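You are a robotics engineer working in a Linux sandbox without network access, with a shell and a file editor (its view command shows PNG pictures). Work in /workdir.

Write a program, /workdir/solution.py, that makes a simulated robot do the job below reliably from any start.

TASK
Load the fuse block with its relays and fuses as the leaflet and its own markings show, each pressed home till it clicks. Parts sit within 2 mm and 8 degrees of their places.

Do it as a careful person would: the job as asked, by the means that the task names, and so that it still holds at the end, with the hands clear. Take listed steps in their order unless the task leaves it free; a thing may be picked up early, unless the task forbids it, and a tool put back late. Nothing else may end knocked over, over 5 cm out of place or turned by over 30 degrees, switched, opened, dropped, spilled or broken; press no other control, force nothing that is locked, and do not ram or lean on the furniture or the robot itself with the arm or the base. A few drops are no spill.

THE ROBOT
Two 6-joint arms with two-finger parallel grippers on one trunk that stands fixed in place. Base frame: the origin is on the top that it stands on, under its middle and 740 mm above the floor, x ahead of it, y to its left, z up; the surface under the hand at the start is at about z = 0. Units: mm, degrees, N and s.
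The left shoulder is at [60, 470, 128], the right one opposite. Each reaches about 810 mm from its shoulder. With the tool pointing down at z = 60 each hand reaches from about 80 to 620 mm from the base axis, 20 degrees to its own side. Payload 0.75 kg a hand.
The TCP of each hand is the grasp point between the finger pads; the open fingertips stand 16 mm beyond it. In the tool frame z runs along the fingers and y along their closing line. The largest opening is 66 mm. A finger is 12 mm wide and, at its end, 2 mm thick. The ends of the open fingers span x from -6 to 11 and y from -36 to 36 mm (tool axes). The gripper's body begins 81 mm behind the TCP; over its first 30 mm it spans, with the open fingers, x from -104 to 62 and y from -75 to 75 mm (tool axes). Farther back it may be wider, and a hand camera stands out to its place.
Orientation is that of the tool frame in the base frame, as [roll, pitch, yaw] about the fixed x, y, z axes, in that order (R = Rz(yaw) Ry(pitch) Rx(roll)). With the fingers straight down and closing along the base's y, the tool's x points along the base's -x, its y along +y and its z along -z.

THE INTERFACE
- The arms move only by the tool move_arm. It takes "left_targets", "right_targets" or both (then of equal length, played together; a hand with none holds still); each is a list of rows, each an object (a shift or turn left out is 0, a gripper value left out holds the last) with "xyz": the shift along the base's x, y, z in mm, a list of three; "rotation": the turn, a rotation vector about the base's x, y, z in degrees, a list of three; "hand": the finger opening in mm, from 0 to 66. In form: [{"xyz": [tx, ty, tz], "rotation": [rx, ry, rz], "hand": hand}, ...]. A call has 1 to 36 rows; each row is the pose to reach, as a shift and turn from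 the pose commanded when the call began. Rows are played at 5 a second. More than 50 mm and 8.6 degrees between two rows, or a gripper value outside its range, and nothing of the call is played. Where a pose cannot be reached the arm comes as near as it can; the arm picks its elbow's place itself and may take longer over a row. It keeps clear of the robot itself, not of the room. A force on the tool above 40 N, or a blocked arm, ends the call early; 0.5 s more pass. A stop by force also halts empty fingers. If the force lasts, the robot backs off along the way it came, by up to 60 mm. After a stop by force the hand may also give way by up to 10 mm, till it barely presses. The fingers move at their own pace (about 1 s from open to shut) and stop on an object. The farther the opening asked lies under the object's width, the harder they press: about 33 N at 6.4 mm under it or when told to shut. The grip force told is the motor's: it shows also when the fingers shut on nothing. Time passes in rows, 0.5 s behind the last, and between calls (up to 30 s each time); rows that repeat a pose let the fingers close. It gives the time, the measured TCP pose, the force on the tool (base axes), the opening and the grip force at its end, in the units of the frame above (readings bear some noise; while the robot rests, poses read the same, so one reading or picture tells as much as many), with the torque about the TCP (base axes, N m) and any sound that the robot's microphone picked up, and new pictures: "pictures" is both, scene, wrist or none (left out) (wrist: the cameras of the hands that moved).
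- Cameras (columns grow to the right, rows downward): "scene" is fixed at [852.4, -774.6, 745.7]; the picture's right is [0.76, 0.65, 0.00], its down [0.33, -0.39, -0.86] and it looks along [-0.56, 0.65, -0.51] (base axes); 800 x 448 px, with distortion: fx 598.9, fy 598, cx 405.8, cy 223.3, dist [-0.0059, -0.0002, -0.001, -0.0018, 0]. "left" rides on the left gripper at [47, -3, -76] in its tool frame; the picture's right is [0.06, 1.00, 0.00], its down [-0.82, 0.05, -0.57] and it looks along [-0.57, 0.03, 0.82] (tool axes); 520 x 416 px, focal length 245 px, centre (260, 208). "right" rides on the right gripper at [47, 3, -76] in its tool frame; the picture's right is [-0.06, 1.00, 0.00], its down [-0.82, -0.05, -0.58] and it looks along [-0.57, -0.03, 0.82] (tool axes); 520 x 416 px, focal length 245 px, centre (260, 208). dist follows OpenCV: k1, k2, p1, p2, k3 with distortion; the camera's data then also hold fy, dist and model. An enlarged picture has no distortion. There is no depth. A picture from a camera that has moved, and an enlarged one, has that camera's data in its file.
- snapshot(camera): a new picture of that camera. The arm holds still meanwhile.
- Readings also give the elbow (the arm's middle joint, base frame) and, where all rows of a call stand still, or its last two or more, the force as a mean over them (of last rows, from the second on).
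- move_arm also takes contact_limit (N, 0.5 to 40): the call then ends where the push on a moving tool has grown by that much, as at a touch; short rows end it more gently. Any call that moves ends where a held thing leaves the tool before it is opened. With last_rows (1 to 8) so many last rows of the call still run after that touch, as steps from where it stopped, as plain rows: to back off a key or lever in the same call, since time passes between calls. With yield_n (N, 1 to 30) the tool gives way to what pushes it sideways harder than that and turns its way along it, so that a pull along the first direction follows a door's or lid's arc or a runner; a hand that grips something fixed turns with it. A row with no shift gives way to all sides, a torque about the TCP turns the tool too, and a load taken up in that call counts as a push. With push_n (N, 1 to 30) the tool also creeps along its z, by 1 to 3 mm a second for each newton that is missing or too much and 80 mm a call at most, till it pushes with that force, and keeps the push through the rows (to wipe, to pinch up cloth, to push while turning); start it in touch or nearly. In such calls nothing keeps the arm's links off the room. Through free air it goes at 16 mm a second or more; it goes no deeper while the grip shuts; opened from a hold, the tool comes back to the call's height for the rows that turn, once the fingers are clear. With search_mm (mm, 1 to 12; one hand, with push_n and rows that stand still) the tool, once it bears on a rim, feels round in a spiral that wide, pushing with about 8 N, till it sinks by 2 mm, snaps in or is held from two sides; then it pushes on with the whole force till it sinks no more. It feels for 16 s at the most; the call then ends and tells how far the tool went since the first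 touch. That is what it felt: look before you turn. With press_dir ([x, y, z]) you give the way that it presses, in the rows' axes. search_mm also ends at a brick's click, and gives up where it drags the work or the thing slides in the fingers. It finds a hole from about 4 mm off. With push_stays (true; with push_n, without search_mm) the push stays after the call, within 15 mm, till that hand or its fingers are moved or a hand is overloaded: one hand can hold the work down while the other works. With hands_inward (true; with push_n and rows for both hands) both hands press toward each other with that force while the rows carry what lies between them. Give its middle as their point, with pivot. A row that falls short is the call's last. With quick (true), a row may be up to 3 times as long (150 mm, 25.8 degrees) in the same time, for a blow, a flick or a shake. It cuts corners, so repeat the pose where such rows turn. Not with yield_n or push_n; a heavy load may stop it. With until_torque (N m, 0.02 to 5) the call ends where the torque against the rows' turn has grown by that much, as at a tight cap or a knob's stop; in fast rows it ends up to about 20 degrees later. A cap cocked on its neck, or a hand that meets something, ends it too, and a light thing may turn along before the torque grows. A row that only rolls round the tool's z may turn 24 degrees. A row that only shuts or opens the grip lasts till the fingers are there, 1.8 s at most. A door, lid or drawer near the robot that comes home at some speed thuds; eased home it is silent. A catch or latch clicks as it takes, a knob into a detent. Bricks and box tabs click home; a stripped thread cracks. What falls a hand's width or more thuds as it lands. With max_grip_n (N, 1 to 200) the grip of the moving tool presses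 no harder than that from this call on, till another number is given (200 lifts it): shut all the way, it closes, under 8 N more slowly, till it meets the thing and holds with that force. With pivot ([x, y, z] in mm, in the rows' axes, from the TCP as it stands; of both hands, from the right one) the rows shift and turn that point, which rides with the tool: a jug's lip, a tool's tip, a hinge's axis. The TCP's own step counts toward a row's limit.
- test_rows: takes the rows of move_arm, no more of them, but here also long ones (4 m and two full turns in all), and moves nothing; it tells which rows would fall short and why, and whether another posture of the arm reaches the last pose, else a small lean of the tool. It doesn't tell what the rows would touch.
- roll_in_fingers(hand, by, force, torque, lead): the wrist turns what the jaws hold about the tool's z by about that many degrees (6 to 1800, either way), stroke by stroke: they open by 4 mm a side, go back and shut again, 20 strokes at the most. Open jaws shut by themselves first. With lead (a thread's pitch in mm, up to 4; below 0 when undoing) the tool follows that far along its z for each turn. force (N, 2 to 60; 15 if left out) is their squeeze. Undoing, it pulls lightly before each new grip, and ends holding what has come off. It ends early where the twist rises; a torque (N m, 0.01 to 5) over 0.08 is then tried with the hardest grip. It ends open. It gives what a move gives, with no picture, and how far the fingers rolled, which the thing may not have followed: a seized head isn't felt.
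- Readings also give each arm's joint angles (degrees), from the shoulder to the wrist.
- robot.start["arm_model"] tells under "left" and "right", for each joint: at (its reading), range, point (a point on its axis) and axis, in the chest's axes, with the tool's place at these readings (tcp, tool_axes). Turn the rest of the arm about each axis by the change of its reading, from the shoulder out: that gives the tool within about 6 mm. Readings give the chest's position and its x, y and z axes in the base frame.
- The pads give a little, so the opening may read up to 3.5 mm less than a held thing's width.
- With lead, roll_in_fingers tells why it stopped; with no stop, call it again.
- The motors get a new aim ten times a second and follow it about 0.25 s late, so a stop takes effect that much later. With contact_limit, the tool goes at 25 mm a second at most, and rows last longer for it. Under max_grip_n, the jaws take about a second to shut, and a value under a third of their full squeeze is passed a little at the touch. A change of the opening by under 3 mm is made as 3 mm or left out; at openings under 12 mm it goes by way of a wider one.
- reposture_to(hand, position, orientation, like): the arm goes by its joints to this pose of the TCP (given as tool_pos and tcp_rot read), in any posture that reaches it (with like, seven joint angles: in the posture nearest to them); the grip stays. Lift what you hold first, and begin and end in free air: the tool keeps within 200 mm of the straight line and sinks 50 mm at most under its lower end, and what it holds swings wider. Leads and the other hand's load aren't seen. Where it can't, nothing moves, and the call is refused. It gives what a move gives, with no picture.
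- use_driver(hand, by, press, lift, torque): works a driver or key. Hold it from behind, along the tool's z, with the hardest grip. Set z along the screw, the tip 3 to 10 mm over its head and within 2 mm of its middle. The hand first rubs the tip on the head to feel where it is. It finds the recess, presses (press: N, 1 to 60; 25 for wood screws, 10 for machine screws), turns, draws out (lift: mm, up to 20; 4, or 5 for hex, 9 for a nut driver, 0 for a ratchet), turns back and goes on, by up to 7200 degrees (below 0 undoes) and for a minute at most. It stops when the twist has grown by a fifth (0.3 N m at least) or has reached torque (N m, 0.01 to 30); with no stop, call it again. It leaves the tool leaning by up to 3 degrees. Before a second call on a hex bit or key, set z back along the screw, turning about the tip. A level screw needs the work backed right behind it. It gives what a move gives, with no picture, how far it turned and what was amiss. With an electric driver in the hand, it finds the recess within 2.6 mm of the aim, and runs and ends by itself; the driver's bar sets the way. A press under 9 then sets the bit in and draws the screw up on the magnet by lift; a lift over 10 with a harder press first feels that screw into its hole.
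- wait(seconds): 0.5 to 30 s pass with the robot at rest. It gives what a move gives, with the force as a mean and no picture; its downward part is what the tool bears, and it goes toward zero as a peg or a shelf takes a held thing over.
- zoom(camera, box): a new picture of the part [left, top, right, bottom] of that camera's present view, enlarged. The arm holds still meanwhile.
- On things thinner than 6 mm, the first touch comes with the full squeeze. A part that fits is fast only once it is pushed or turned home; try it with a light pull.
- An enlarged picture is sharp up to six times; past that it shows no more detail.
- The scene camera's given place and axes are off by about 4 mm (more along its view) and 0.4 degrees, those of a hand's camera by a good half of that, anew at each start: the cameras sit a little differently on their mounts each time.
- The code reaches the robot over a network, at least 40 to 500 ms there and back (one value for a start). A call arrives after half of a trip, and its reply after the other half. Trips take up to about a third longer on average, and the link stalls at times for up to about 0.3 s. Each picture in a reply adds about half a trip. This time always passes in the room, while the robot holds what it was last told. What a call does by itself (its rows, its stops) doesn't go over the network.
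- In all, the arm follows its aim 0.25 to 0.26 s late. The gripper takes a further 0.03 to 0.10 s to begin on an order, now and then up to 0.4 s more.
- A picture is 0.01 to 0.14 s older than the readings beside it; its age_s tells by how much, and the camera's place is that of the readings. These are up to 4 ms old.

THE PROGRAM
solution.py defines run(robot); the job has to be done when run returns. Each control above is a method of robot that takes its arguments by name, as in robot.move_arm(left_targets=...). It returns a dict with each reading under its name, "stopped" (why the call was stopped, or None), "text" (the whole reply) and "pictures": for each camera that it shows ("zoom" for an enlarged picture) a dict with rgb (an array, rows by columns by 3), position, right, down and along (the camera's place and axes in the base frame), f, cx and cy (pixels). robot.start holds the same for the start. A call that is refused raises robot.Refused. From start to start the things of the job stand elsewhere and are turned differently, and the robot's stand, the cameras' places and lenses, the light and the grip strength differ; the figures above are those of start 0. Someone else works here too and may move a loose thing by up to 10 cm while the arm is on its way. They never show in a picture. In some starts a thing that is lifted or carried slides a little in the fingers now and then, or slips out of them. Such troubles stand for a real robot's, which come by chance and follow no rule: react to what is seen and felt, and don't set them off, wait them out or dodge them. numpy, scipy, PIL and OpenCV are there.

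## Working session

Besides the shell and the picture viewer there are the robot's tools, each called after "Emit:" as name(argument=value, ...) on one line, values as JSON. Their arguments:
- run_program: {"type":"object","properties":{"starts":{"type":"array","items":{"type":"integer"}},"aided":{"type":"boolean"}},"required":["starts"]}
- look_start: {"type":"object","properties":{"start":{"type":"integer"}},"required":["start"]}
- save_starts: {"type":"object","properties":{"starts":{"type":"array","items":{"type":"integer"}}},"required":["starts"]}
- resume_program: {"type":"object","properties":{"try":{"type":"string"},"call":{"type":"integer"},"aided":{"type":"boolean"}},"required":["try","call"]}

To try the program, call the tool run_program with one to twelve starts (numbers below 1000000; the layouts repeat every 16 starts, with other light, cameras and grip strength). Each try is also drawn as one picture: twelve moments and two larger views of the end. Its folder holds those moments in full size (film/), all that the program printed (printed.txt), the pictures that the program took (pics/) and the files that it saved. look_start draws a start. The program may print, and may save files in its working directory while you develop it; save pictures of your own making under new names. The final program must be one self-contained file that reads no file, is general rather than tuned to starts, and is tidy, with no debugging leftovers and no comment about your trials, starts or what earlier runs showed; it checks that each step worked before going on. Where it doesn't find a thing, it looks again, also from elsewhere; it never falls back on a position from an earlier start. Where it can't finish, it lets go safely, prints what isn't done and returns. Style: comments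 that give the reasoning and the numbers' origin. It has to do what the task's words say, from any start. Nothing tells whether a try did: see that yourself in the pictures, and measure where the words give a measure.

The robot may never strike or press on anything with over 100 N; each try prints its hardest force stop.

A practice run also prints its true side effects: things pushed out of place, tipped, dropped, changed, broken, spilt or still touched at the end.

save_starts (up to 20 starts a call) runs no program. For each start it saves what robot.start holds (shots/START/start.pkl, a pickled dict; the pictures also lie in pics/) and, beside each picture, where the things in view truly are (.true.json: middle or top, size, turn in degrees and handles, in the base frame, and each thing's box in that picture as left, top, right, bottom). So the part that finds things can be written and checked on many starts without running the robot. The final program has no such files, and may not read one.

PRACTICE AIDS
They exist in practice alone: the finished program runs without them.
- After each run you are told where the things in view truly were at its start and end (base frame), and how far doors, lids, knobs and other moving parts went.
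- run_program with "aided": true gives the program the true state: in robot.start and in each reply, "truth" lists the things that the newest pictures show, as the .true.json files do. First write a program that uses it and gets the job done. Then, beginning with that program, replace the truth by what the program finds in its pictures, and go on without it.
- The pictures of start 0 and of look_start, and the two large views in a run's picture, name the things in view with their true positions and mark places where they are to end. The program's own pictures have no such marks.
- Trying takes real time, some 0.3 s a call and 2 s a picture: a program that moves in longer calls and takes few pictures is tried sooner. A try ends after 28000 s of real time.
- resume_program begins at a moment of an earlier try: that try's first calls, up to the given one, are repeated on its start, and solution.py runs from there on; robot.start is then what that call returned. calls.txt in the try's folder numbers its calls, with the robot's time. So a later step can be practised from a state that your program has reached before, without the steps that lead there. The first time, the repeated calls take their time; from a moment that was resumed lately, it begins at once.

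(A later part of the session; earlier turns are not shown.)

```bash
cd /workdir && wc -l src/* && cat src/a_model.py src/c_arm.py
```

```text
  212 src/a_model.py
  281 src/b_vision.py
  286 src/c_arm.py
  178 src/d_plan.py
  202 src/e_find.py
  295 src/f_job.py
   24 src/z_debug.py
 1478 total
"""Load the fuse block: cube relays, micro relays, maxi fuses, cartridge fuses.

The arms read their pose several millimetres and degrees wrong, so all that
matters is measured in the hand's own camera: the block by the lettering on its
deck, a part by the lettering on its top.

Lengths are in mm.  Poses are 4x4 matrices in the block's frame: the origin is
on the bench under the block's middle, u runs along the lettering, v up the
lettering and z up.  A part's frame lies in the middle of its top face.
"""
from collections import namedtuple
from functools import lru_cache

import cv2
import numpy as np
from scipy.spatial.transform import Rotation as Rot

# ------------------------------------------------------------------ the product
# The sizes in this section were measured on the block and its parts.

# size: along u, v and z, blades included.  body: its height without them.  stored, seated:
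# the height of the top in a tray and when home.  mouth: the height of the socket's opening.
# push: the newtons with which it is started there; a relay's long blades jam under more.
Kind = namedtuple('Kind', 'name size body stored seated mouth push')
CUBE = Kind('cube relay', (28, 28, 37), 26, 40.2, 73.3, 46, 11)
MICRO = Kind('micro relay', (23, 15.5, 37), 26, 40.2, 73.3, 46, 11)
MAXI = Kind('maxi fuse', (29, 9, 33), 21, 36.1, 69.3, 46, 20)
CARTRIDGE = Kind('cartridge fuse', (14, 12, 27), 27, 37.1, 61.3, 42, 20)
STEPS = (CUBE, MICRO, MAXI, CARTRIDGE)  # the leaflet's steps 2 to 5

# ink: 1 for light lettering, -1 for dark.  scale: the lettering's size along u
# and v against the same word on the deck.  lift: how far up v it is centred.
Part = namedtuple('Part', 'kind text colour ink scale lift')
PARTS = (
    Part(CUBE, 'FAN', 'black', 1, (1.061, 1.070), 3.5),
    Part(CUBE, 'PUMP', 'grey', -1, (.829, .815), 3.5),
    Part(CUBE, 'MAIN', 'blue', 1, (.831, .837), 3.5),
    Part(CUBE, 'START', 'brown', 1, (.825, .835), 3.5),
    Part(MICRO, 'HORN', 'white', -1, (.666, .649), .3),
    Part(MICRO, 'FOG', 'green', 1, (.792, .786), .3),
    Part(MICRO, 'WIPE', 'black', 1, (.665, .667), .3),
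    Part(MAXI, '20', 'yellow', -1, (.826, .825), 0),
    Part(MAXI, '40', 'orange', -1, (.827, .821), 0),
    Part(MAXI, '50', 'red', 1, (.838, .831), 0),
    Part(MAXI, '60', 'blue', 1, (.840, .819), 0),
    Part(CARTRIDGE, '20', 'blue', 1, (.972, .967), 0),
    Part(CARTRIDGE, '30', 'pink', -1, (.961, .960), 0),
    Part(CARTRIDGE, '40', 'green', 1, (.973, .967), 0),
    Part(CARTRIDGE, '50', 'red', 1, (.973, .964), 0),
    Part(CARTRIDGE, '60', 'yellow', -1, (.978, .955), 0),
)
COLOURS = {  # as the hands' cameras see them
    'black': (37, 35, 32), 'grey': (88, 82, 78), 'white': (144, 128, 112), 'brown': (72, 47, 33),
    'red': (129, 34, 27), 'orange': (159, 72, 23), 'yellow': (150, 113, 17), 'green': (44, 89, 45),
    'blue': (41, 65, 115), 'pink': (156, 80, 95),
}

# Each socket takes the part that bears the word printed beside it on the deck.
Socket = namedtuple('Socket', 'part u v label_v')
DECK = 34.0
SOCKETS = tuple(
    Socket(next(p for p in PARTS if (p.kind, p.text) == (kind, text)), first + pitch * i, v, label_v)
    for kind, words, first, pitch, v, label_v in (
        (CUBE, 'FAN PUMP MAIN START', -93, 62, 50, 27.1),
        (MICRO, 'HORN FOG WIPE', -96, 48, -1, -17.65),
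        (MAXI, '50 40', 50, 48, -1, -14.4),
        (MAXI, '60 20', 50, 48, -49, -62.4),
        (CARTRIDGE, '30 40 20 50 60 30', -104, 24, -49, -63.87))
    for i, text in enumerate(words.split()))
LABELS = tuple((s.part.text, s.u, s.label_v) for s in SOCKETS)

TRAYS, TRAY_TOP = ((-250, -5), (250, -5)), 18.5  # bolted down off the block's two ends
FIXTURES = (  # boxes that the hands keep out of: u, v, half length, half width, top
    (0, 0, 157, 88, 7), (0, 0, 128, 78, DECK), (105, 95, 55, 20, 26),  # the block's plate, body and cable
    *((s.u, s.v, s.part.kind.size[0] / 2 + 3, s.part.kind.size[1] / 2 + 3, s.part.kind.mouth) for s in SOCKETS),
    *((u, v, 52, 100, TRAY_TOP) for u, v in TRAYS),
    *((0, 322 + back, 260, 200, 20 + 2 * back) for back in range(0, 140, 10)),  # the leaflet leans back behind
)

# The typeface as strokes (points x,y; capitals are 20 high, strokes 4 wide).
GLYPHS = {
    'A': '1.5,1.5 9,19 16.5,1.5; 5,6.5 13,6.5',
    'E': '14,18 2.5,18 2,2 15,2; 2,10 13.5,10',
    'F': '2,1.5 2,18 12.5,18; 2,9 12.5,9',
    'G': '16.5,15.5 13,18 8,18 3.5,16 2,10.5 3.5,4 7.5,1.5 13,2 17.5,3.5 17.5,9 12,9',
    'H': '2.5,1.5 2.5,18; 14.5,1.5 14.5,18; 1.5,10 15.5,10',
    'I': '2,1.5 2,18',
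    'M': '1.5,1.5 3,18.5 10,2 17,18.5 18.5,1.5',
    'N': '2,1.5 2.5,18.5 15,1 15,18',
    'O': '8.5,18 4,16 2,10 4,3.5 9.5,1.5 16,3.5 18,10 16,16 11,18 8.5,18',
    'P': '2,1.5 2,18 10.5,18 14,16 14,11.5 11,9 1.5,8.5',
    'R': '2,1.5 2,18 11,18 14.5,16 15,12 11.5,9 2,9; 10,9 15,1.5',
    'S': '14.5,16 11,18 6,18 3,16 3.5,11.5 15,8 15.5,4 13,1.5 6,0.5 2,3.5',
    'T': '2,18 15,18; 8.5,18 8.5,1.5',
    'U': '2,18 2,5 4.5,2.5 9,1.5 13,2.5 15,5.5 15,18',
    'W': '2.5,18 7.5,1 13.5,18.5 19.5,1 24.5,18',
    '0': '5,18 3,16 2,8.5 3.5,3 7,1.5 10.5,3 12,9 11,16 9,18 5,18',
    '2': '2.5,16 5.5,18 9.5,18 11.5,15.5 11,12 3,4.5 1.5,2 12.5,2',
    '3': '2,16 6,18.5 11,17 11.5,13 6.5,10 12,7.5 11.5,2.5 5,1.5 1.5,4.5',
    '4': '11.5,1.5 11,18.5 1.5,6 14.5,5.5',
    '5': '11,18 3,18 2.5,10 8.5,11.5 12.5,9 11.5,3 6,1.5 2,4',
    '6': '11,17 6.5,18.5 3.5,16.5 2,10 3.5,3 8,1.5 12,3.5 12,9.5 8.5,11.5 2.5,10',
}
# A word on the deck: its height, and where each letter begins, from its middle.
WORDS = {
    'FAN': (7.40, (-9.99, -4.27, 3.62)),
    'PUMP': (6.58, (-12.92, -6.77, .01, 7.79)),
    'MAIN': (7.43, (-12.94, -4.35, 3.51, 6.33)),
    'START': (5.70, (-13.34, -7.97, -3.20, 2.91, 8.42)),
    'HORN': (6.72, (-13.15, -6.77, .75, 7.26)),
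    'FOG': (7.50, (-10.67, -4.70, 3.45)),
    'WIPE': (7.54, (-13.71, -2.89, -.06, 6.87)),
    '40': (7.48, (-6.02, .15)),
    **{text: (7.48, (-5.62, .15)) for text in ('20', '30', '50', '60')},
}


class Trouble(Exception):
    """A step did not work out; the text says which."""


def name(part):
    return f'{part.colour} {part.kind.name} {part.text}'


# ------------------------------------------------------------------------ poses

def pose(rotation=np.eye(3), position=(0, 0, 0)):
    T = np.eye(4)
    T[:3, :3], T[:3, 3] = rotation, position
    return T


def shift(*position):
    return pose(position=position)


def turn(axis, degrees):
    return pose(Rot.from_euler(axis, degrees, degrees=True).as_matrix())


def inv(T):
    return pose(T[:3, :3].T, -T[:3, :3].T @ T[:3, 3])


def apply(T, points):
    return np.asarray(points, float) @ T[:3, :3].T + T[:3, 3]


def from_twist(x):
    """The pose for a shift x[:3] and a rotation vector x[3:] (radians)."""
    return pose(cv2.Rodrigues(np.array(x[3:], float))[0], x[:3])


def to_twist(T):
    return np.r_[T[:3, 3], Rot.from_matrix(T[:3, :3]).as_rotvec()]


def between(A, B, mm, degrees):
    """Poses on the straight way from A to B, at most so far apart; B is the last."""
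    way, spin = B[:3, 3] - A[:3, 3], to_twist(B @ inv(A))[3:]
    n = int(max(np.linalg.norm(way) / mm, np.degrees(np.linalg.norm(spin)) / degrees)) + 1
    return [pose(cv2.Rodrigues(spin * i / n)[0] @ A[:3, :3], A[:3, 3] + way * i / n) for i in range(1, n + 1)]


def angle(A, B):
    """The turn from one pose to the other, in degrees."""
    return np.degrees(np.arccos(np.clip((np.trace(A[:3, :3].T @ B[:3, :3]) - 1) / 2, -1, 1)))


def at_height(T, z):
    return shift(0, 0, z - T[2, 3]) @ T


def aligned(T, row):
    """T, turned the least so that one of its axes lies along the frame's axis of that number."""
    nearest = np.argmax(abs(T[row, :3]))
    spin = Rot.align_vectors([np.eye(3)[row] * np.sign(T[row, nearest])], [T[:3, nearest]])[0]
    return pose(spin.as_matrix() @ T[:3, :3], T[:3, 3])


def level(T):
    return angle(T, aligned(T, 2)) < 7


def settled(T):
    """A part's measured pose, made level unless it clearly leans."""
    return aligned(T, 2) if level(T) else T


def standing(T):
    return T[2, 2] > .9


def seat(socket):
    return shift(socket.u, socket.v, socket.part.kind.seated)


def in_socket(socket, T):
    """Whether a part with this pose has been started in the socket, the right way round."""
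    kind, miss = socket.part.kind, (T - seat(socket))[:3, 3]
    return np.hypot(*miss[:2]) < 4 and angle(T, seat(socket)) < 15 and T[2, 3] < kind.mouth + kind.size[2]


def corners(kind, T):
    u, v = np.array(kind.size[:2]) / 2
    return apply(T, [(a, b, c) for a in (-u, u) for b in (-v, v) for c in (0, -kind.body)])


ON_ITS_SIDES = (turn('x', 90), turn('x', -90), turn('y', 90), turn('y', -90))


# ---------------------------------------------------------------------- the arms

JOINTS = [0, 1, 3, 4, 5, 6]  # the third of the seven readings is no joint
TIP = 16  # the fingertips stand so far beyond the TCP
STRETCH = 598  # wrist to shoulder: 606 is a straight elbow, where nothing can be steered
# Friction and weight stop each joint short of its aim: by about the first row when it has been
# turning back, by the second when forward.  Each move improves these figures.
LAGS = np.radians([[-.2, -2.4, -.85, -.2, -.2, -.15], [.2, 0, 0, .2, .2, .15]])
STIFFNESS = np.array([200, 220, 350, 65, 85, 70]) * 1000.  # N mm for each radian that a joint is off its aim


class Listening:
    """The robot, with an ear for a click in any of its replies."""

    def __init__(self, robot):
        self.robot, self.start, self.Refused = robot, robot.start, robot.Refused
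        self.clicked = False  # since this was last cleared

    def __getattr__(self, control):
        def call(**arguments):
            reply = getattr(self.robot, control)(**arguments)
            self.clicked |= any(line.startswith('heard') and ('snap' in line or 'click' in line)
                                for line in reply['text'].split('\n'))
            return reply
        return call


class Arm:
    """One arm, steered by its true pose, which it learns from its pictures of the block."""

    def __init__(self, robot, side):
        self.robot, self.side = robot, side
        start = robot.start
        model = start['arm_model'][side]
        chest = pose(Rot.from_matrix(np.array(start['chest axes']).T).as_matrix(), start['chest position'])
        self.zero = np.radians(model['at'])[JOINTS]
        self.limits = np.radians(model['range'])[JOINTS]
        self.points = apply(chest, np.array(model['point'])[JOINTS])
        self.axes = np.array(model['axis'])[JOINTS] @ chest[:3, :3].T
        self.axes /= np.linalg.norm(self.axes, axis=1)[:, None]
        self.home = chest @ pose(Rot.from_matrix(np.array(model['tool_axes']).T).as_matrix(), model['tcp'])
        self.wrist = apply(inv(self.home), self.points[4])
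        self.block = np.eye(4)  # the block's pose in the base frame, once it is found
        self.sightings, self.weights = [], None
        self.read(start)
        self.aim = None  # the joint angles last commanded
        self.halted = False  # whether the last call was stopped or fell short
        self.shut = False  # whether the fingers were last told to shut
        self.lags, self.sense = LAGS.copy(), np.ones(6, int)
        self.mount = inv(self.forward(self.q)[0]) @ View(start['pictures'][side]).given
        # It rests beside its own shoulder and above what stands there, a 200 mm can at the most.
        self.rest = self.inverse(shift(260, 370 * np.sign(self.points[1][1]), 260) @ turn('y', 180), self.q)

    def forward(self, q):
        """The tool's pose at these joint angles, and its Jacobian."""
        T, points, axes = inv(self.block), [], []
        for point, axis, angle in zip(self.points, self.axes, q - self.zero):
            points.append(apply(T, point))
            axes.append(T[:3, :3] @ axis)
            R = cv2.Rodrigues(axis * angle)[0]
            T = T @ pose(R, point - R @ point)
        T = T @ self.home
        return T, np.vstack([np.cross(axes, T[:3, 3] - np.array(points)).T, np.transpose(axes)])

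    def inverse(self, goal, q):
        q, weight = np.array(q, float), np.array([1, 1, 1, 200, 200, 200])  # the hand is 200 long
        for _ in range(60):
            T, J = self.forward(q)
            miss = np.r_[goal[:3, 3] - T[:3, 3], to_twist(goal @ inv(T))[3:]] * weight
            if abs(miss).max() < 1e-3:
                break
            J = J * weight[:, None]
            step = np.linalg.solve(J.T @ J + np.eye(6), J.T @ miss)
            q = np.clip(q + step * min(1, .3 / (abs(step).max() + 1e-12)), *self.limits.T)
        return q

    def read(self, reply):
        key = self.side + '_'
        T = pose(Rot.from_euler('xyz', reply[key + 'tcp_rot'], degrees=True).as_matrix(), reply[key + 'tool_pos'])
        self.q = self.inverse(inv(self.block) @ T, np.radians(reply[key + 'joint angles'])[JOINTS])
        self.gap = reply[key + 'finger_gap']
        self.force = self.block[:3, :3].T @ reply[key + 'ft_force']

    # The true joint angles differ from those read by fixed offsets (1 degree near the shoulder, up
    # to 5 in the wrist), by a part that changes with the posture, and by the 10 mm or so that the
    # scene camera misplaced the block.  A Gaussian process over the sightings holds all three.

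    def shift_effect(self, q):
        return np.linalg.solve(self.forward(q)[1], np.diag([8, 8, 2, 0, 0, 0])[:, :3])

    @staticmethod
    def covariance(qa, effect_a, qb, effect_b):
        near = np.exp(-((qa[:, None] - qb) ** 2).sum(2) / (2 * .45 ** 2))
        fixed = np.diag(np.radians([1, 1, 1.3, 2.5, 2, 3]) ** 2)
        return np.kron(1 + .1 * near, fixed) + effect_a @ effect_b.T

    def learn(self, camera):
        """Takes in where the camera truly is now.  The newest sighting is matched exactly."""
        offset = self.inverse(camera @ inv(self.mount), self.q) - self.q
        self.sightings = self.sightings[-39:] + [(self.q, self.shift_effect(self.q), offset)]
        qs, effects, offsets = map(np.array, zip(*self.sightings))
        effects = effects.reshape(-1, 3)
        noise = np.full(offsets.size, np.radians(.3) ** 2)
        noise[-6:] = 1e-9
        self.weights = qs, effects, np.linalg.solve(self.covariance(qs, effects, qs, effects) + np.diag(noise), offsets.ravel())

    def offset(self, q):
        if self.weights is None:
            return np.zeros(6)
        qs, effects, weights = self.weights
        return self.covariance(q[None], self.shift_effect(q), qs, effects) @ weights

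    def tool(self):
        return self.forward(self.q + self.offset(self.q))[0]

    def camera(self):
        return self.tool() @ self.mount

    def joints(self, T, near):
        """The readings at which the tool truly has the pose T."""
        true = q = self.inverse(T, near)
        for _ in range(3):
            q = true - self.offset(q)
        return q

    def shoulder(self):
        return apply(inv(self.block), self.points[1])

    def stretch(self, T):
        return np.linalg.norm(apply(T, self.wrist) - self.shoulder())

    def within_reach(self, T):
        """T, drawn level toward the shoulder as far as the arm's length asks."""
        way = apply(T, self.wrist) - self.shoulder()
        level = np.hypot(*way[:2])
        over = max(0, level - np.sqrt(max(STRETCH ** 2 - way[2] ** 2, 0)))
        return shift(*(-way[:2] * over / level), 0) @ T

    def posture(self, T):
        """The joint angles for T with the wrist well bent and no joint near its stop; None if there are none."""
        foot = np.hypot(*(apply(T, (0, 0, -100)) - self.shoulder())[:2])
        if self.stretch(T) > STRETCH - 6 or foot < 135:
            return None
        for roll in (0, -2, 2):
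            q = self.inverse(T, np.r_[self.zero[:5], roll])
            if abs(self.forward(q)[0] - T).max() < .01 and (abs(q[:, None] - self.limits) > .1).all():
                return q if q[4] > .3 and abs(q[3]) < 1.6 else None
        return None

    def down(self, tilt):
        """Fingers down and closing along v, the camera on the shoulder's side; the tilt leans
        the hand toward the shoulder, which lengthens the reach."""
        return turn('z', 0 if self.shoulder()[0] > 0 else 180) @ turn('x', 180) @ turn('y', -tilt)

    def anchor(self):
        """Aims where the tool is.  Rows count from the last aim, which a push or a stop, of either arm,
        shifts by up to 35 mm without telling where; only reposture_to takes a pose outright."""
        T, like = self.block @ self.forward(self.q)[0], np.insert(np.degrees(self.q), 2, 0)
        self.aim = self.q.copy()
        try:
            self.read(self.robot.reposture_to(hand=self.side, position=T[:3, 3].tolist(), like=like.tolist(),
                                              orientation=Rot.from_matrix(T[:3, :3]).as_euler('xyz', degrees=True).tolist()))
        except self.robot.Refused:
            log('  anchor refused', sys.exc_info()[1])  #D
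            pass  # at the edge of its reach the robot has put its aim near the tool by itself

    def rows(self, path):
        origin = self.block @ self.forward(self.aim)[0]
        return [{'xyz': (T[:3, 3] - origin[:3, 3]).tolist(),
                 'rotation': np.degrees(to_twist(T @ inv(origin))[3:]).tolist()} for T in path]

    def play(self, aims, hand=None, **options):
        """Sends joint aims as rows, under the limits of 50 mm and 8.6 degrees; 21 rows are less than half a turn."""
        path = [self.block @ self.forward(self.aim)[0]]
        for q in aims:
            path += between(path[-1], self.block @ self.forward(q)[0], 48, 8.4)
        for first in range(1, len(path), 21):
            rows = self.rows(path[first:first + 21])
            if hand is not None:
                rows[0]['hand'], self.shut = float(hand), hand == 0
            reply = self.robot.move_arm(**{self.side + '_targets': rows}, **options)
            self.read(reply)
            remark(self, reply)  #D
            self.halted = bool(reply['stopped']) or 'out of reach' in reply['text']
            if self.halted:
                self.anchor()
                if 'left the tool' in (reply['stopped'] or ''):
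                    raise Trouble('it slipped out of the fingers')
                return
            self.aim = self.inverse(inv(self.block) @ path[first:first + 21][-1], self.q)

    def leverage(self, q):
        """The shoulder's lag grows with the level distance of the wrist, which is 470 mm for LAGS."""
        level = np.hypot(*(apply(self.forward(q)[0], self.wrist) - self.shoulder())[:2])
        return np.array([1, level / 470, 1, 1, 1, 1])

    def lead(self, q):
        return self.lags[self.sense, range(6)] * self.leverage(q)

    def move(self, *poses, step=30, **options):
        """Goes straight through the poses, step mm to a row.  Ends within 1 to 3 mm of the last."""
        aims, q, here = [], self.q, self.tool()
        for T in map(self.within_reach, poses):
            turned = np.zeros(6)  # how far each joint has gone in its present sense
            for i, on_the_way in enumerate(between(here, T, step, 6)):
                goal = self.joints(on_the_way, q)
                self.sense = np.where(abs(goal - q) > 3e-4, goal > q, self.sense)
                turned = np.where(turned * (goal - q) > 0, turned, 0) + goal - q
                if i == 0:
                    aims.append(q + self.lead(q))  # takes up the lags first, or the path would bend
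                aims.append(goal + self.lead(goal))
                q = goal
            here = T
        self.play(aims + aims[-1:], **options)
        miss = (self.tool() - here)[:3, 3]  #D
        keep(kind='move', miss=miss, lags=self.lags.copy(), side=self.side, step=step, halted=self.halted)  #D
        if np.linalg.norm(miss) > 5: log('  move miss', miss, np.degrees(q - self.q), self.sense)  #D
        if not self.halted:
            # More than half a degree at once comes from touching something, not from friction.
            short = np.clip(q - self.q, -.009, .009) * (abs(turned) > .003)
            self.lags[self.sense, range(6)] += .5 * short / self.leverage(q)
            self.lags = np.clip(self.lags, LAGS - .008 - .6 * abs(LAGS), LAGS + .008 + .6 * abs(LAGS))

    def rise(self, height):
        for extra in range(0, 50, 10):  # stretched out, the arm falls short
            if self.tool()[2, 3] > height - 6:
                return
            self.move(at_height(self.tool(), height + extra))
        raise Trouble(f'the {self.side} hand is caught')

    def aloft(self, T):
        """T, raised so that the hand is over all on the bench however the wrist is turned."""
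        height = 220 + np.linalg.norm(self.wrist) - (T[2, :3] @ self.wrist)
        return self.within_reach(at_height(T, max(T[2, 3], height)))

    def swing(self, posture):
        """Rises and turns each joint evenly to these angles; a straight way could run into a joint's stop."""
        self.move(self.aloft(self.tool()))
        self.play(np.linspace(self.q, posture, int(abs(posture - self.q).max() / .1) + 2)[1:])

    def park(self):
        if abs(self.q - self.rest).max() > .1:
            self.swing(self.rest)

    def meets_robot(self, T):
        """Whether the arm would meet the robot's body on its way down to T, or 6 mm nearer to its foot."""
        inward = (self.shoulder() - T[:3, 3]) * [1, 1, 0]
        poses = at_height(self.tool(), 200), at_height(T, 200), T, shift(*6 * inward / np.linalg.norm(inward)) @ T
        path = [self.block @ self.forward(self.joints(self.within_reach(P), q))[0]
                for P, q in zip(poses, [self.q] + 3 * [self.posture(T)])]
        reply = self.robot.test_rows(**{self.side + '_targets': self.rows(path)})
        if 'short' in reply['text']: log('  test', reply['text'][:300].replace('\n', ' '))  #D
        return "robot's body" in reply['text']

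    def fingers(self, opening):
        self.play([self.aim] * 3, hand=opening)

    def holds(self):
        return self.shut and self.gap > 4

    def push_down(self, newtons, rows=1, **options):
        self.play([self.aim] * rows, push_n=newtons, press_dir=[0, 0, -1], **options)
        if not self.halted:
            self.anchor()

    def press(self, T):
        """Presses down from the pose T, ever harder, till it clicks; a fit takes up to 25 N, and the robot
        stops at 40.  Each joint is aimed past its place by what it will give under that force.  Merely
        aiming lower would tilt the hand by 5 degrees and add a quarter sideways, which jams the blades."""
        q = self.joints(T, self.q)
        give = -self.forward(q)[1][2] / STIFFNESS
        for newtons in (8, 14, 19, 23, 27, 30, 33):
            self.play([q + newtons * give] * 4)
            log('  press', newtons, self.force, self.tool()[:3, 3] - T[:3, 3], angle(T, self.tool()))  #D
            if self.robot.clicked or self.halted or self.force[2] > 34:
                break
        self.play([self.q] * 2)

    def look(self, point=None, radius=None):
        """A picture from the hand's camera; with a point, enlarged round it."""
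        if point is None:
            return View(self.robot.snapshot(camera=self.side)['pictures'][self.side])
        box = View(self.robot.start['pictures'][self.side]).box(inv(self.camera()), point, radius)
        return View(self.robot.zoom(camera=self.side, box=box)['pictures']['zoom'])
```

```bash
cd /workdir && cat src/d_plan.py
```

```text
# ---------------------------------------------------------------------- planning

# The gripper's body in the tool's frame: the camera's arm and the fingers' rail.
BODY = np.array([(x, y, z) for x in np.linspace(-104, 62, 9) for y in (-35, -12, 12, 35) for z in (-81, -111)]
                + [(x, y, -81) for x in (-35, -12, 12, 35) for y in (-75, -55, 55, 75)])
PAD = np.array([(x, 0, z) for x in np.arange(-5.5, 6) for z in np.arange(-3.5, TIP)])  # a point to each square mm
# The tool's turns in a part's frame, with the fingers on two opposite sides of the part.
GRIPS = [(roll, tilt, turn('z', roll) @ turn('x', 180) @ turn('y', -tilt))
         for roll in (0, 180, 90, 270) for tilt in range(-180, 180, 2)]
SPOTS = [(u, v) for v in (-165, -235) for u in range(-360, 361, 60)]  # the bare bench before the block

# grip: the tool's pose in the part's frame.  goal: the part's pose afterwards; None to tumble it.
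Transfer = namedtuple('Transfer', 'arm grip opening goal')


def finger_points(*gaps):
    """The fingers' outline in the tool's frame: 12 mm wide, 2 mm thick at the end, then thicker."""
    return np.array([(x, side * (gap / 2 + out), TIP - back) for gap in gaps for x in (-6, 6) for side in (-1, 1)
                     for back in (0, 8, 16, 32) for out in (0, 2 + .3 * back)])


def lean(T):
    """How far the fingers are from pointing straight down, in degrees."""
    return np.degrees(np.arccos(np.clip(-T[2, 2], -1, 1)))


class Bench:
    """What stands where, and which grips that leaves room for."""

    def __init__(self, arms):
        self.arms = arms
        self.loose = {}  # for each socket, its part's pose, while it is known and in no hand
        self.pockets = []  # (kind, pose) of the pockets in which parts were found
        self.done = set()
        self.failed = []  # (arm, tool pose) of the grips that did not work

    def note(self, part, T):
        """Takes in a part that was read in a tray, unless one is known to be there; pockets are 40 apart."""
        socket = next((s for s in SOCKETS if s.part == part and s not in self.done and s not in self.loose), None)
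        if socket is None or any(np.hypot(*(T - other)[:2, 3]) < 22 for other in self.loose.values()):
            return False
        self.forget(T)
        self.loose[socket] = T
        self.pockets.append((part.kind, T))
        return True

    def forget(self, pocket):
        self.pockets = [(kind, P) for kind, P in self.pockets if np.hypot(*(P - pocket)[:2, 3]) > 22]

    def parts(self):
        return [*((s.part, seat(s)) for s in self.done), *((s.part, T) for s, T in self.loose.items())]

    def tops(self, points, margin=0):
        """The height of what stands under each point."""
        spans = [corners(part.kind, T) for part, T in self.parts()]
        B = np.array([*FIXTURES, *((*P.mean(0)[:2], *np.ptp(P, axis=0)[:2] / 2, P[:, 2].max()) for P in spans)])
        return ((abs(np.array(points)[:, None, :2] - B[:, :2]) < B[:, 2:4] + margin).all(2) * B[:, 4]).max(1)

    def room(self, T, points, margin):
        P = apply(T, points)
        return (P[:, 2] - self.tops(P, margin)).min()

    def allows(self, arm, T):
        return arm.stretch(T) < STRETCH and self.room(T, BODY, 8) > 3 and arm.posture(T) is not None

    def rested(self, kind, T):
        """A lying part's pose, set down on what is under it: seen from afar, its height is 8 mm uncertain."""
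        P = corners(kind, T)
        gap = P[:, 2].min() - self.tops([P.mean(0)])[0]
        return shift(0, 0, -gap) @ T if abs(gap) < 10 and not standing(T) else T

    def fit_grip(self, kind, R, ends):
        """The deepest grip with the turn R that suits the part's poses at both ends, and the fingers' opening."""
        width = abs(R[:2, 1]) @ kind.size[:2]
        # The fingers cross the part's axis half way down the grip, so that a push does not turn it.
        depths = [kind.body / 2]
        if any(map(standing, ends)):
            depth = (kind.stored - TRAY_TOP - 4.5 - 6 * np.sin(np.radians(lean(R)))) / 2
            depths = [depth] if all(map(standing, ends)) else [depth, depth + 3, depth + 6]
        for opening in (width + 20, width + 12, width + 7):
            found = []
            for depth in depths:
                grip = shift(0, 0, -depth) @ R @ shift(0, 0, 10 - TIP)
                # A standing part leaves the fingertips 4.5 mm to spare; beside a lying one they all but touch.
                lack = max(((4.5 if standing(T) else 1) - self.room(T @ grip, finger_points(width, opening), 1))
                           / -(T @ grip)[2, 2] for T in ends)
                grip = grip @ shift(0, 0, -max(lack, 0))
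                inside = abs(apply(grip, PAD) + [0, 0, kind.body / 2]) < np.array([*kind.size[:2], kind.body]) / 2
                found.append((inside.all(1).sum(), grip))
            area, grip = max(found, key=lambda f: f[0])
            if area > 45:  # a third of the usual grip still holds a few grams
                return grip, opening
        return None

    def transfers(self, kind, source, goal, inserting=False):
        """The ways to bring a part from source to goal with one grip, the most upright first."""
        ends, ranked = [T for T in (source, goal) if T is not None], []
        for roll, tilt, R in GRIPS:
            steepest = max(lean(T @ R) for T in ends)
            for arm in self.arms if steepest < 56 else ():
                # At a socket the camera is on the shoulder's side, whence it sees the deck and the part's top.
                if inserting and not (-22 < tilt and angle(R, arm.down(tilt)) < 1):
                    continue
                # From a tilt of 50 degrees on, the camera no longer sees the part's top.
                if goal is None:  # leaning back now, the hand can tumble it farther
                    cost = steepest + abs(20 - np.degrees(np.arcsin((source @ R)[2, 0]))) * 2
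                elif -130 < tilt <= 50 or not standing(goal):
                    cost = steepest + 30 * (tilt > 50) + 8 * (arm.shoulder()[0] * source[0, 3] < 0)
                else:
                    continue
                cost += 30 * sum(other is arm and angle(T, source @ R) < 7 and np.linalg.norm((T - source)[:3, 3]) < 40
                                 for other, T in self.failed)
                ranked.append((cost, arm, R))
        for _, arm, R in sorted(ranked, key=lambda r: r[0]):
            fitted = all(arm.stretch(T @ R) < STRETCH + 30 for T in ends) and self.fit_grip(kind, R, ends)
            if fitted and all(self.allows(arm, shift(0, 0, z) @ T @ fitted[0]) for T in ends for z in (25, 0)):
                yield Transfer(arm, *fitted, goal)

    def direct(self, socket, source):
        return self.transfers(socket.part.kind, source, seat(socket), inserting=True)

    def empty_pockets(self, kind):
        """The poses in which a part of this kind could be stood in a pocket, the right way round first."""
        empty = [P for k, P in self.pockets
                 if k == kind and all(np.hypot(*(P - T)[:2, 3]) > 30 for T in self.loose.values())]
        turns = (0, 90, 270, 180) if kind.size[0] == kind.size[1] else (0, 180)
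        return [P @ turn('z', yaw) for yaw in turns for P in empty]

    def bare_spots(self, point, distance=0):
        """Places on the bench, clear of the robot's feet and trunk; first those so far from the point."""
        trunk = inv(self.arms[0].block)[:3, 3]
        spots = [np.array([u, v, 0.]) for u, v in SPOTS]
        spots = [p for p in spots if np.hypot(*(p - trunk)[:2]) > 130 and self.tops([p], 40)[0] == 0
                 and all(np.hypot(*(p - arm.shoulder())[:2]) > 190 for arm in self.arms)]
        return sorted(spots, key=lambda p: abs(np.hypot(*(p - point)[:2]) - distance))

    def lying_poses(self, kind, source):
        """Poses on the bare bench to which a part can be carried, on the side on which it lies now."""
        sides = sorted(ON_ITS_SIDES, key=lambda R: -R[2, :3] @ source[2, :3])[:1 if abs(source[2, 2]) < .7 else 4]
        return [self.rested(kind, at_height(shift(*p) @ turn('z', yaw) @ R @ shift(0, 0, kind.body / 2), 8))
                for p in self.bare_spots(source[:3, 3]) for R in sides for yaw in range(0, 360, 45)]


    def routes(self, socket, source):
        """The first moves by which a part can come to its socket, those of the shortest routes first."""
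        kind = socket.part.kind
        if source[2, 2] < -.9:  # its lettering is hidden, so it is a lump of unknown turn
            yield from self.transfers(kind._replace(size=(40, 40), body=kind.size[1]), source, None)
            return
        yield from self.direct(socket, source)
        pockets = [P for P in self.empty_pockets(kind) if not standing(source) or angle(P, source) > 45
                   or np.linalg.norm((P - source)[:3, 3]) > 15]
        for pocket in sorted(pockets, key=lambda P: next((lean(way.grip) for way in self.direct(socket, P)), 90)):
            yield from self.transfers(kind, source, pocket)
        for lying in self.lying_poses(kind, source):
            if any(self.transfers(kind, source, lying)) and any(any(self.transfers(kind, lying, P)) for P in pockets):
                yield from self.transfers(kind, source, lying)
        yield from self.transfers(kind, source, None)

    def next_of(self, waiting, arm):
        """Which of these sockets to load now: one whose part leaves room for the others.  The arm at work
        goes on if it can, with its farthest socket, so that its camera hangs over empty ones."""
        def first_way(socket):
            source = self.loose.pop(socket)
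            way = next(self.direct(socket, source), None)
            self.loose[socket] = source
            return way

        ways = {s: first_way(s) for s in waiting if s in self.loose}
        ready = sorted((s for s in ways if ways[s]),
                       key=lambda s: (ways[s].arm is not arm, s.u * np.sign(ways[s].arm.shoulder()[0])))
        for socket in ready:
            self.done.add(socket)
            harmless = all(first_way(other) for other in ready if other != socket)
            self.done.remove(socket)
            if harmless:
                return socket
        return (ready or waiting)[0]
```

```bash
cd /workdir && cat src/e_find.py src/z_debug.py build.py
```

```text
# ------------------------------------------------------ getting about and finding

CLEAR = 88  # all that hangs from a hand travels at this height, 15 over the seated relays
GOOD_FACE = .75  # the right word explains over 0.85 of the contrast


class Scout:
    """Moves the arms over the bench and finds out where things are."""

    def __init__(self, robot):
        self.robot = robot
        self.arms = [Arm(robot, 'left'), Arm(robot, 'right')]
        self.arm = None  # the one that is at work
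        self.bench = Bench(self.arms)

    def use(self, arm):
        """Only one arm works at a time, so that they cannot meet.  With None, both rest."""
        if arm is not self.arm:
            if self.arm is not None:
                self.arm.park()
            self.arm = arm
            if arm is not None:
                arm.anchor()

    def travel(self, T, hand=None):
        """Goes over everything to T, or to above it."""
        arm = self.arm
        hanging = 38 if arm.holds() else TIP  # a held relay's blades end 38 mm under the TCP
        height = CLEAR + max(hanging, *(-(BODY @ P[2, :3]).min() for P in (arm.tool(), T)))
        arm.rise(height)
        posture = arm.posture(T)
        if posture is not None and (abs(posture - arm.q).max() > 1.75 or angle(arm.tool(), T) > 75):
            arm.swing(arm.inverse(arm.aloft(T), posture))
            arm.move(arm.aloft(T), at_height(T, max(T[2, 3], height)), hand=hand)
        else:
            here = arm.tool()
            arm.move(at_height(here, max(here[2, 3], height)), at_height(T, max(T[2, 3], height)), hand=hand)

    def overlook(self, point, distance, arms=None):
        """Brings the point into the upper third of a hand's picture, which the fingers leave free.
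        Tells whether an arm gets there."""
        for arm in arms or sorted(self.arms, key=lambda arm: np.linalg.norm(arm.shoulder() - point)):
            sight = apply(arm.mount, np.array([0, -.41, .91]) * distance)
            for tilt in (*range(0, 61, 5), -10, -20, -30):
                T = shift(*point) @ arm.down(tilt) @ shift(*-sight)
                if self.bench.allows(arm, at_height(T, max(T[2, 3], CLEAR + TIP))):
                    self.use(arm)
                    self.travel(T, hand=66)
                    return True
        return False

    # ---- the block

    def find_block(self):
        """The block's pose in the base frame, from the scene camera or else from the hands'."""
        scene = View(self.robot.start['pictures']['scene'])
        middle = (250, 0)  # of the bench that both arms reach

        def enlarged(point, radius):
            box = scene.box(inv(scene.given), point, radius)
            return View(self.robot.zoom(camera='scene', box=box)['pictures']['zoom'])

        def confirmed(view, guess):
            T, letters = fit_deck(view, rough_deck(view, inv(view.given) @ guess), 10, 1)
            log('confirm', letters)  #D
            return at_height(aligned(view.given @ T, 2), 0) if letters >= 12 else None

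        for guess in search_block(enlarged((*middle, DECK), 260), middle, 280):
            block = confirmed(enlarged(apply(guess, DECK_MIDDLE), 130), guess)
            if block is not None:
                return block
        for arm in self.arms:
            self.use(arm)
            side = np.sign(arm.shoulder()[1])
            for x, y in ((250, 200), (170, 100), (300, 100)):
                arm.move(shift(x, y * side, 250) @ turn('z', 90 * side) @ turn('x', 180), hand=66)
                view = arm.look()
                for guess in search_block(view, middle, 280):
                    block = confirmed(view, guess)
                    if block is not None:
                        return block
        raise Trouble('the fuse block was not found')

    def see_block(self, rough=False):
        """Corrects the arm's idea of its pose by a picture of the deck."""
        arm = self.arm
        view, T = arm.look(), inv(arm.camera())
        T, letters = fit_deck(view, rough_deck(view, T), 15, 4) if rough else fit_deck(view, T, 3, .7)
        if letters < (10 if rough else 2):
            log('  no deck', letters)  #D
            return False
        old = arm.tool()  #D
        arm.learn(inv(T))
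        log('  deck', letters, (arm.tool() - old)[:3, 3], np.degrees(to_twist(arm.tool() @ inv(old))[3:]))  #D
        return True

    def calibrate(self, arm):
        """Two good views of the deck, from two postures."""
        side, good = np.sign(arm.shoulder()[0]), 0
        for u, v, distance in ((50, -15, 210), (80, -15, 170), (20, -30, 200), (60, -45, 190), (90, 0, 220), (0, 0, 180)):
            good += self.overlook((side * u, v, DECK), distance, [arm]) and self.see_block(rough=True)
            if good == 2:
                return
        raise Trouble(f'the {arm.side} camera could not read the block')

    # ---- the parts

    def survey(self, tray):
        """Reads the parts that stand in a tray, half of it to a picture."""
        if not self.overlook((*tray, 38), 190):
            return
        found = []
        for middle in np.add(tray, [(0, -55), (0, 55)]):
            found += spot_parts(self.arm.look((*middle, 38), 70), inv(self.arm.camera()), middle, (70, 75))
        for score, part, T in sorted(found, key=lambda f: -f[0]):
            if self.bench.note(part, T):
                log('stock', name(part), round(score, 2), T[:3, 3])  #D

    def measure(self, part, T, reach, slant=1.):
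        """A part's pose, from a close picture of where it should be; None if it isn't there."""
        view, camera = self.arm.look(T[:3, 3], 16 + reach), self.arm.camera()
        # Its turn about the upright is open by 5 degrees, its slant by the given figure.
        spread = np.r_[8, 8, 8, np.maximum(5 * abs(T[2, :3]), slant)]
        seen, share = read_face(view, match_face(view, [inv(camera) @ T], part, reach, reach / 2), part, spread)
        log('  part', round(share, 2), (camera @ seen)[:3, 3], np.degrees(to_twist(camera @ seen)[3:]))  #D
        keep(kind='face', part=name(part), view=view, seen=seen, camera=camera, share=share, guess=T)  #D
        return camera @ seen if share > GOOD_FACE else None

    def scan(self, part, middle):
        """Points near middle at which the part may lie, by its colour, as (score, point)."""
        if not self.overlook(middle, 240):
            return []
        view, T = self.arm.look(), inv(self.arm.camera())
        keep(kind='scan', part=name(part), view=view, camera=self.arm.camera(), middle=middle, parts=[(name(p), P) for p, P in self.bench.parts()])  #D
        # Its middle is about 10 mm over what it lies on: the bench, a tray or the deck.
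        spots = [spot for z in (10, 30, 50) for spot in spot_colour(view, T, part, (*middle[:2], z))]
        return [(score, p) for score, p in spots if abs(self.bench.tops([p], -4)[0] + 10 - p[2]) < 12
                and all(np.hypot(*(P[:2, 3] - p[:2])) > (24 if other.colour == part.colour else 10)
                        for other, P in self.bench.parts())]

    def read_at(self, part, point):
        """The part's pose if its lettering shows near the point, whichever way it lies."""
        view, camera = self.arm.look(point, 36), self.arm.camera()
        poses = [inv(camera) @ shift(*point) @ turn('z', yaw) @ R @ shift(0, 0, part.kind.body / 2)
                 for R in (np.eye(4), *ON_ITS_SIDES) for yaw in range(0, 360, 8)]
        matches = match_face(view, [T for T in poses if facing(T) > .25], part, 14, 10)
        # The same word also stands on the deck and on other parts.
        others = view.project(inv(camera), [(u, v, DECK) for text, u, v in LABELS if text == part.text]
                              + [P[:3, 3] for other, P in self.bench.parts() if other.text == part.text])
        matches = [(score, T) for score, T in matches[:300]
                   if np.linalg.norm(others - view.project(T, (0, 0, 0)), axis=1).min() > 9 * view.f / T[2, 3]]
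        seen, share = read_face(view, matches, part, (10, 10, 10, 6, 6, 6))
        log('  read at', point, round(share, 2), (camera @ seen)[:3, 3], np.degrees(to_twist(camera @ seen)[3:]))  #D
        keep(kind='orbit', part=name(part), view=view, seen=seen, camera=camera, share=share, point=point)  #D
        return self.bench.rested(part.kind, settled(camera @ seen)) if share > .82 else None

    def walk_round(self, part, point):
        """Looks at the point from six sides, as far as the arms reach, until the part is read there."""
        unseen = list(range(0, 360, 60))
        for arm in sorted(self.arms, key=lambda arm: arm is not self.arm):
            views = []
            for yaw in unseen:
                # From 90 mm aside the point shows between the open fingers.
                T = at_height(shift(*point) @ turn('z', yaw) @ shift(90, 0, 0) @ turn('x', 180), CLEAR + TIP)
                if self.bench.allows(arm, T) and self.bench.room(T, finger_points(66), 10) > 10:
                    views.append((arm.posture(T)[5], yaw, T))
            for _, yaw, T in sorted(views, key=lambda v: v[0]):
                self.use(arm)
                self.travel(T, hand=66)
                unseen.remove(yaw)
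                found = self.read_at(part, point)
                if found is not None:
                    return found
        return None

    def search(self, socket, hint):
        """Finds the socket's part: in a tray, round the hint, then all over the bench."""
        part, tried = socket.part, []
        log('SEARCH', name(part), hint)  #D
        for tray in TRAYS:
            if socket not in self.bench.loose and (hint is None or np.hypot(*(hint[:2] - tray)) < 160):
                self.survey(tray)
        if socket in self.bench.loose:
            return self.bench.loose[socket]
        # A picture covers 110 mm along u and 400 along v.
        near = [] if hint is None else [(hint[0] + du, hint[1], 10) for du in (0, -110, 110)]
        for middles in (near, [(u, v, 10) for v in (0, -280) for u in range(-440, 441, 110)]):
            spots = sorted((spot for middle in middles for spot in self.scan(part, middle)), key=lambda s: -s[0])[:6]
            log('  spots', spots)  #D
            if hint is not None:  # on the block, a dark part shows by its lettering alone
                spots.append((0, np.r_[hint[:2], self.bench.tops([hint])[0] + 12]))
            for score, point in spots:
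                if all(np.hypot(*(point - other)[:2]) > 15 for other in tried):
                    tried.append(point)
                    found = self.walk_round(part, point)
                    if found is not None:
                        return found
                    if score > .4:  # its colour is plain to see, so its lettering is hidden
                        return at_height(shift(*point) @ turn('x', 180), self.bench.tops([point])[0])
        raise Trouble('it was not found')


import pickle, time, sys
np.set_printoptions(precision=2, suppress=True, linewidth=200)
LOG = []; LINES = []
def log(*a):
    LINES.append(f'{Recorder.calls:4d} ' + ' '.join(str(round(float(x), 2)) if isinstance(x, (float, np.floating)) else str(x) for x in a))
def keep(**k):
    if 'view' in k:
        v = k.pop('view'); k['pic'] = dict(jpg=cv2.imencode('.png', v.rgb)[1], f=v.f, cx=v.centre[0], cy=v.centre[1])
    k['call'] = Recorder.calls; LOG.append(k)
def remark(arm, reply):
    note = [l for l in reply['text'].split('\n') if not l.startswith(('left_', 'right_', 'chest', 't:', 'stopped', 'stops so far')) and 'joints allow' not in l]
    if note or reply['stopped']: log('  !', (reply['stopped'] or '').replace('; the commanded pose is now the measured one', ' [reset]'), note, arm.force, arm.gap)
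class Recorder:
    calls = 0
    def __init__(s, r): s.r = r; s.start = r.start; s.Refused = r.Refused; s.t0 = time.time(); LOG.append(dict(kind='start', r=r.start))
    def __getattr__(s, n):
        def call(**k):
            r = getattr(s.r, n)(**k); Recorder.calls += 1
            LOG.append(dict(kind=n, args=k, call=Recorder.calls, r={a: b for a, b in r.items() if a != 'pictures'})); return r
        return call
    def save(s):
        open('log.txt', 'w').write('\n'.join(LINES) + '\n'); pickle.dump(LOG, open('log.pkl', 'wb'))
import sys,glob,re
src=''.join(open(f).read() for f in sorted(glob.glob('src/[a-y]_*.py')))
if 'final' in sys.argv:
    src=''.join(l for l in src.splitlines(True) if not l.rstrip().endswith('#D'))
else: src+=open('src/z_debug.py').read()
for extra in sys.argv[1:]:
    if extra.endswith('.py'): src+=open(extra).read()
compile(src,'solution.py','exec'); open('solution.py','w').write(src); print(len(src.splitlines()),'lines')
```

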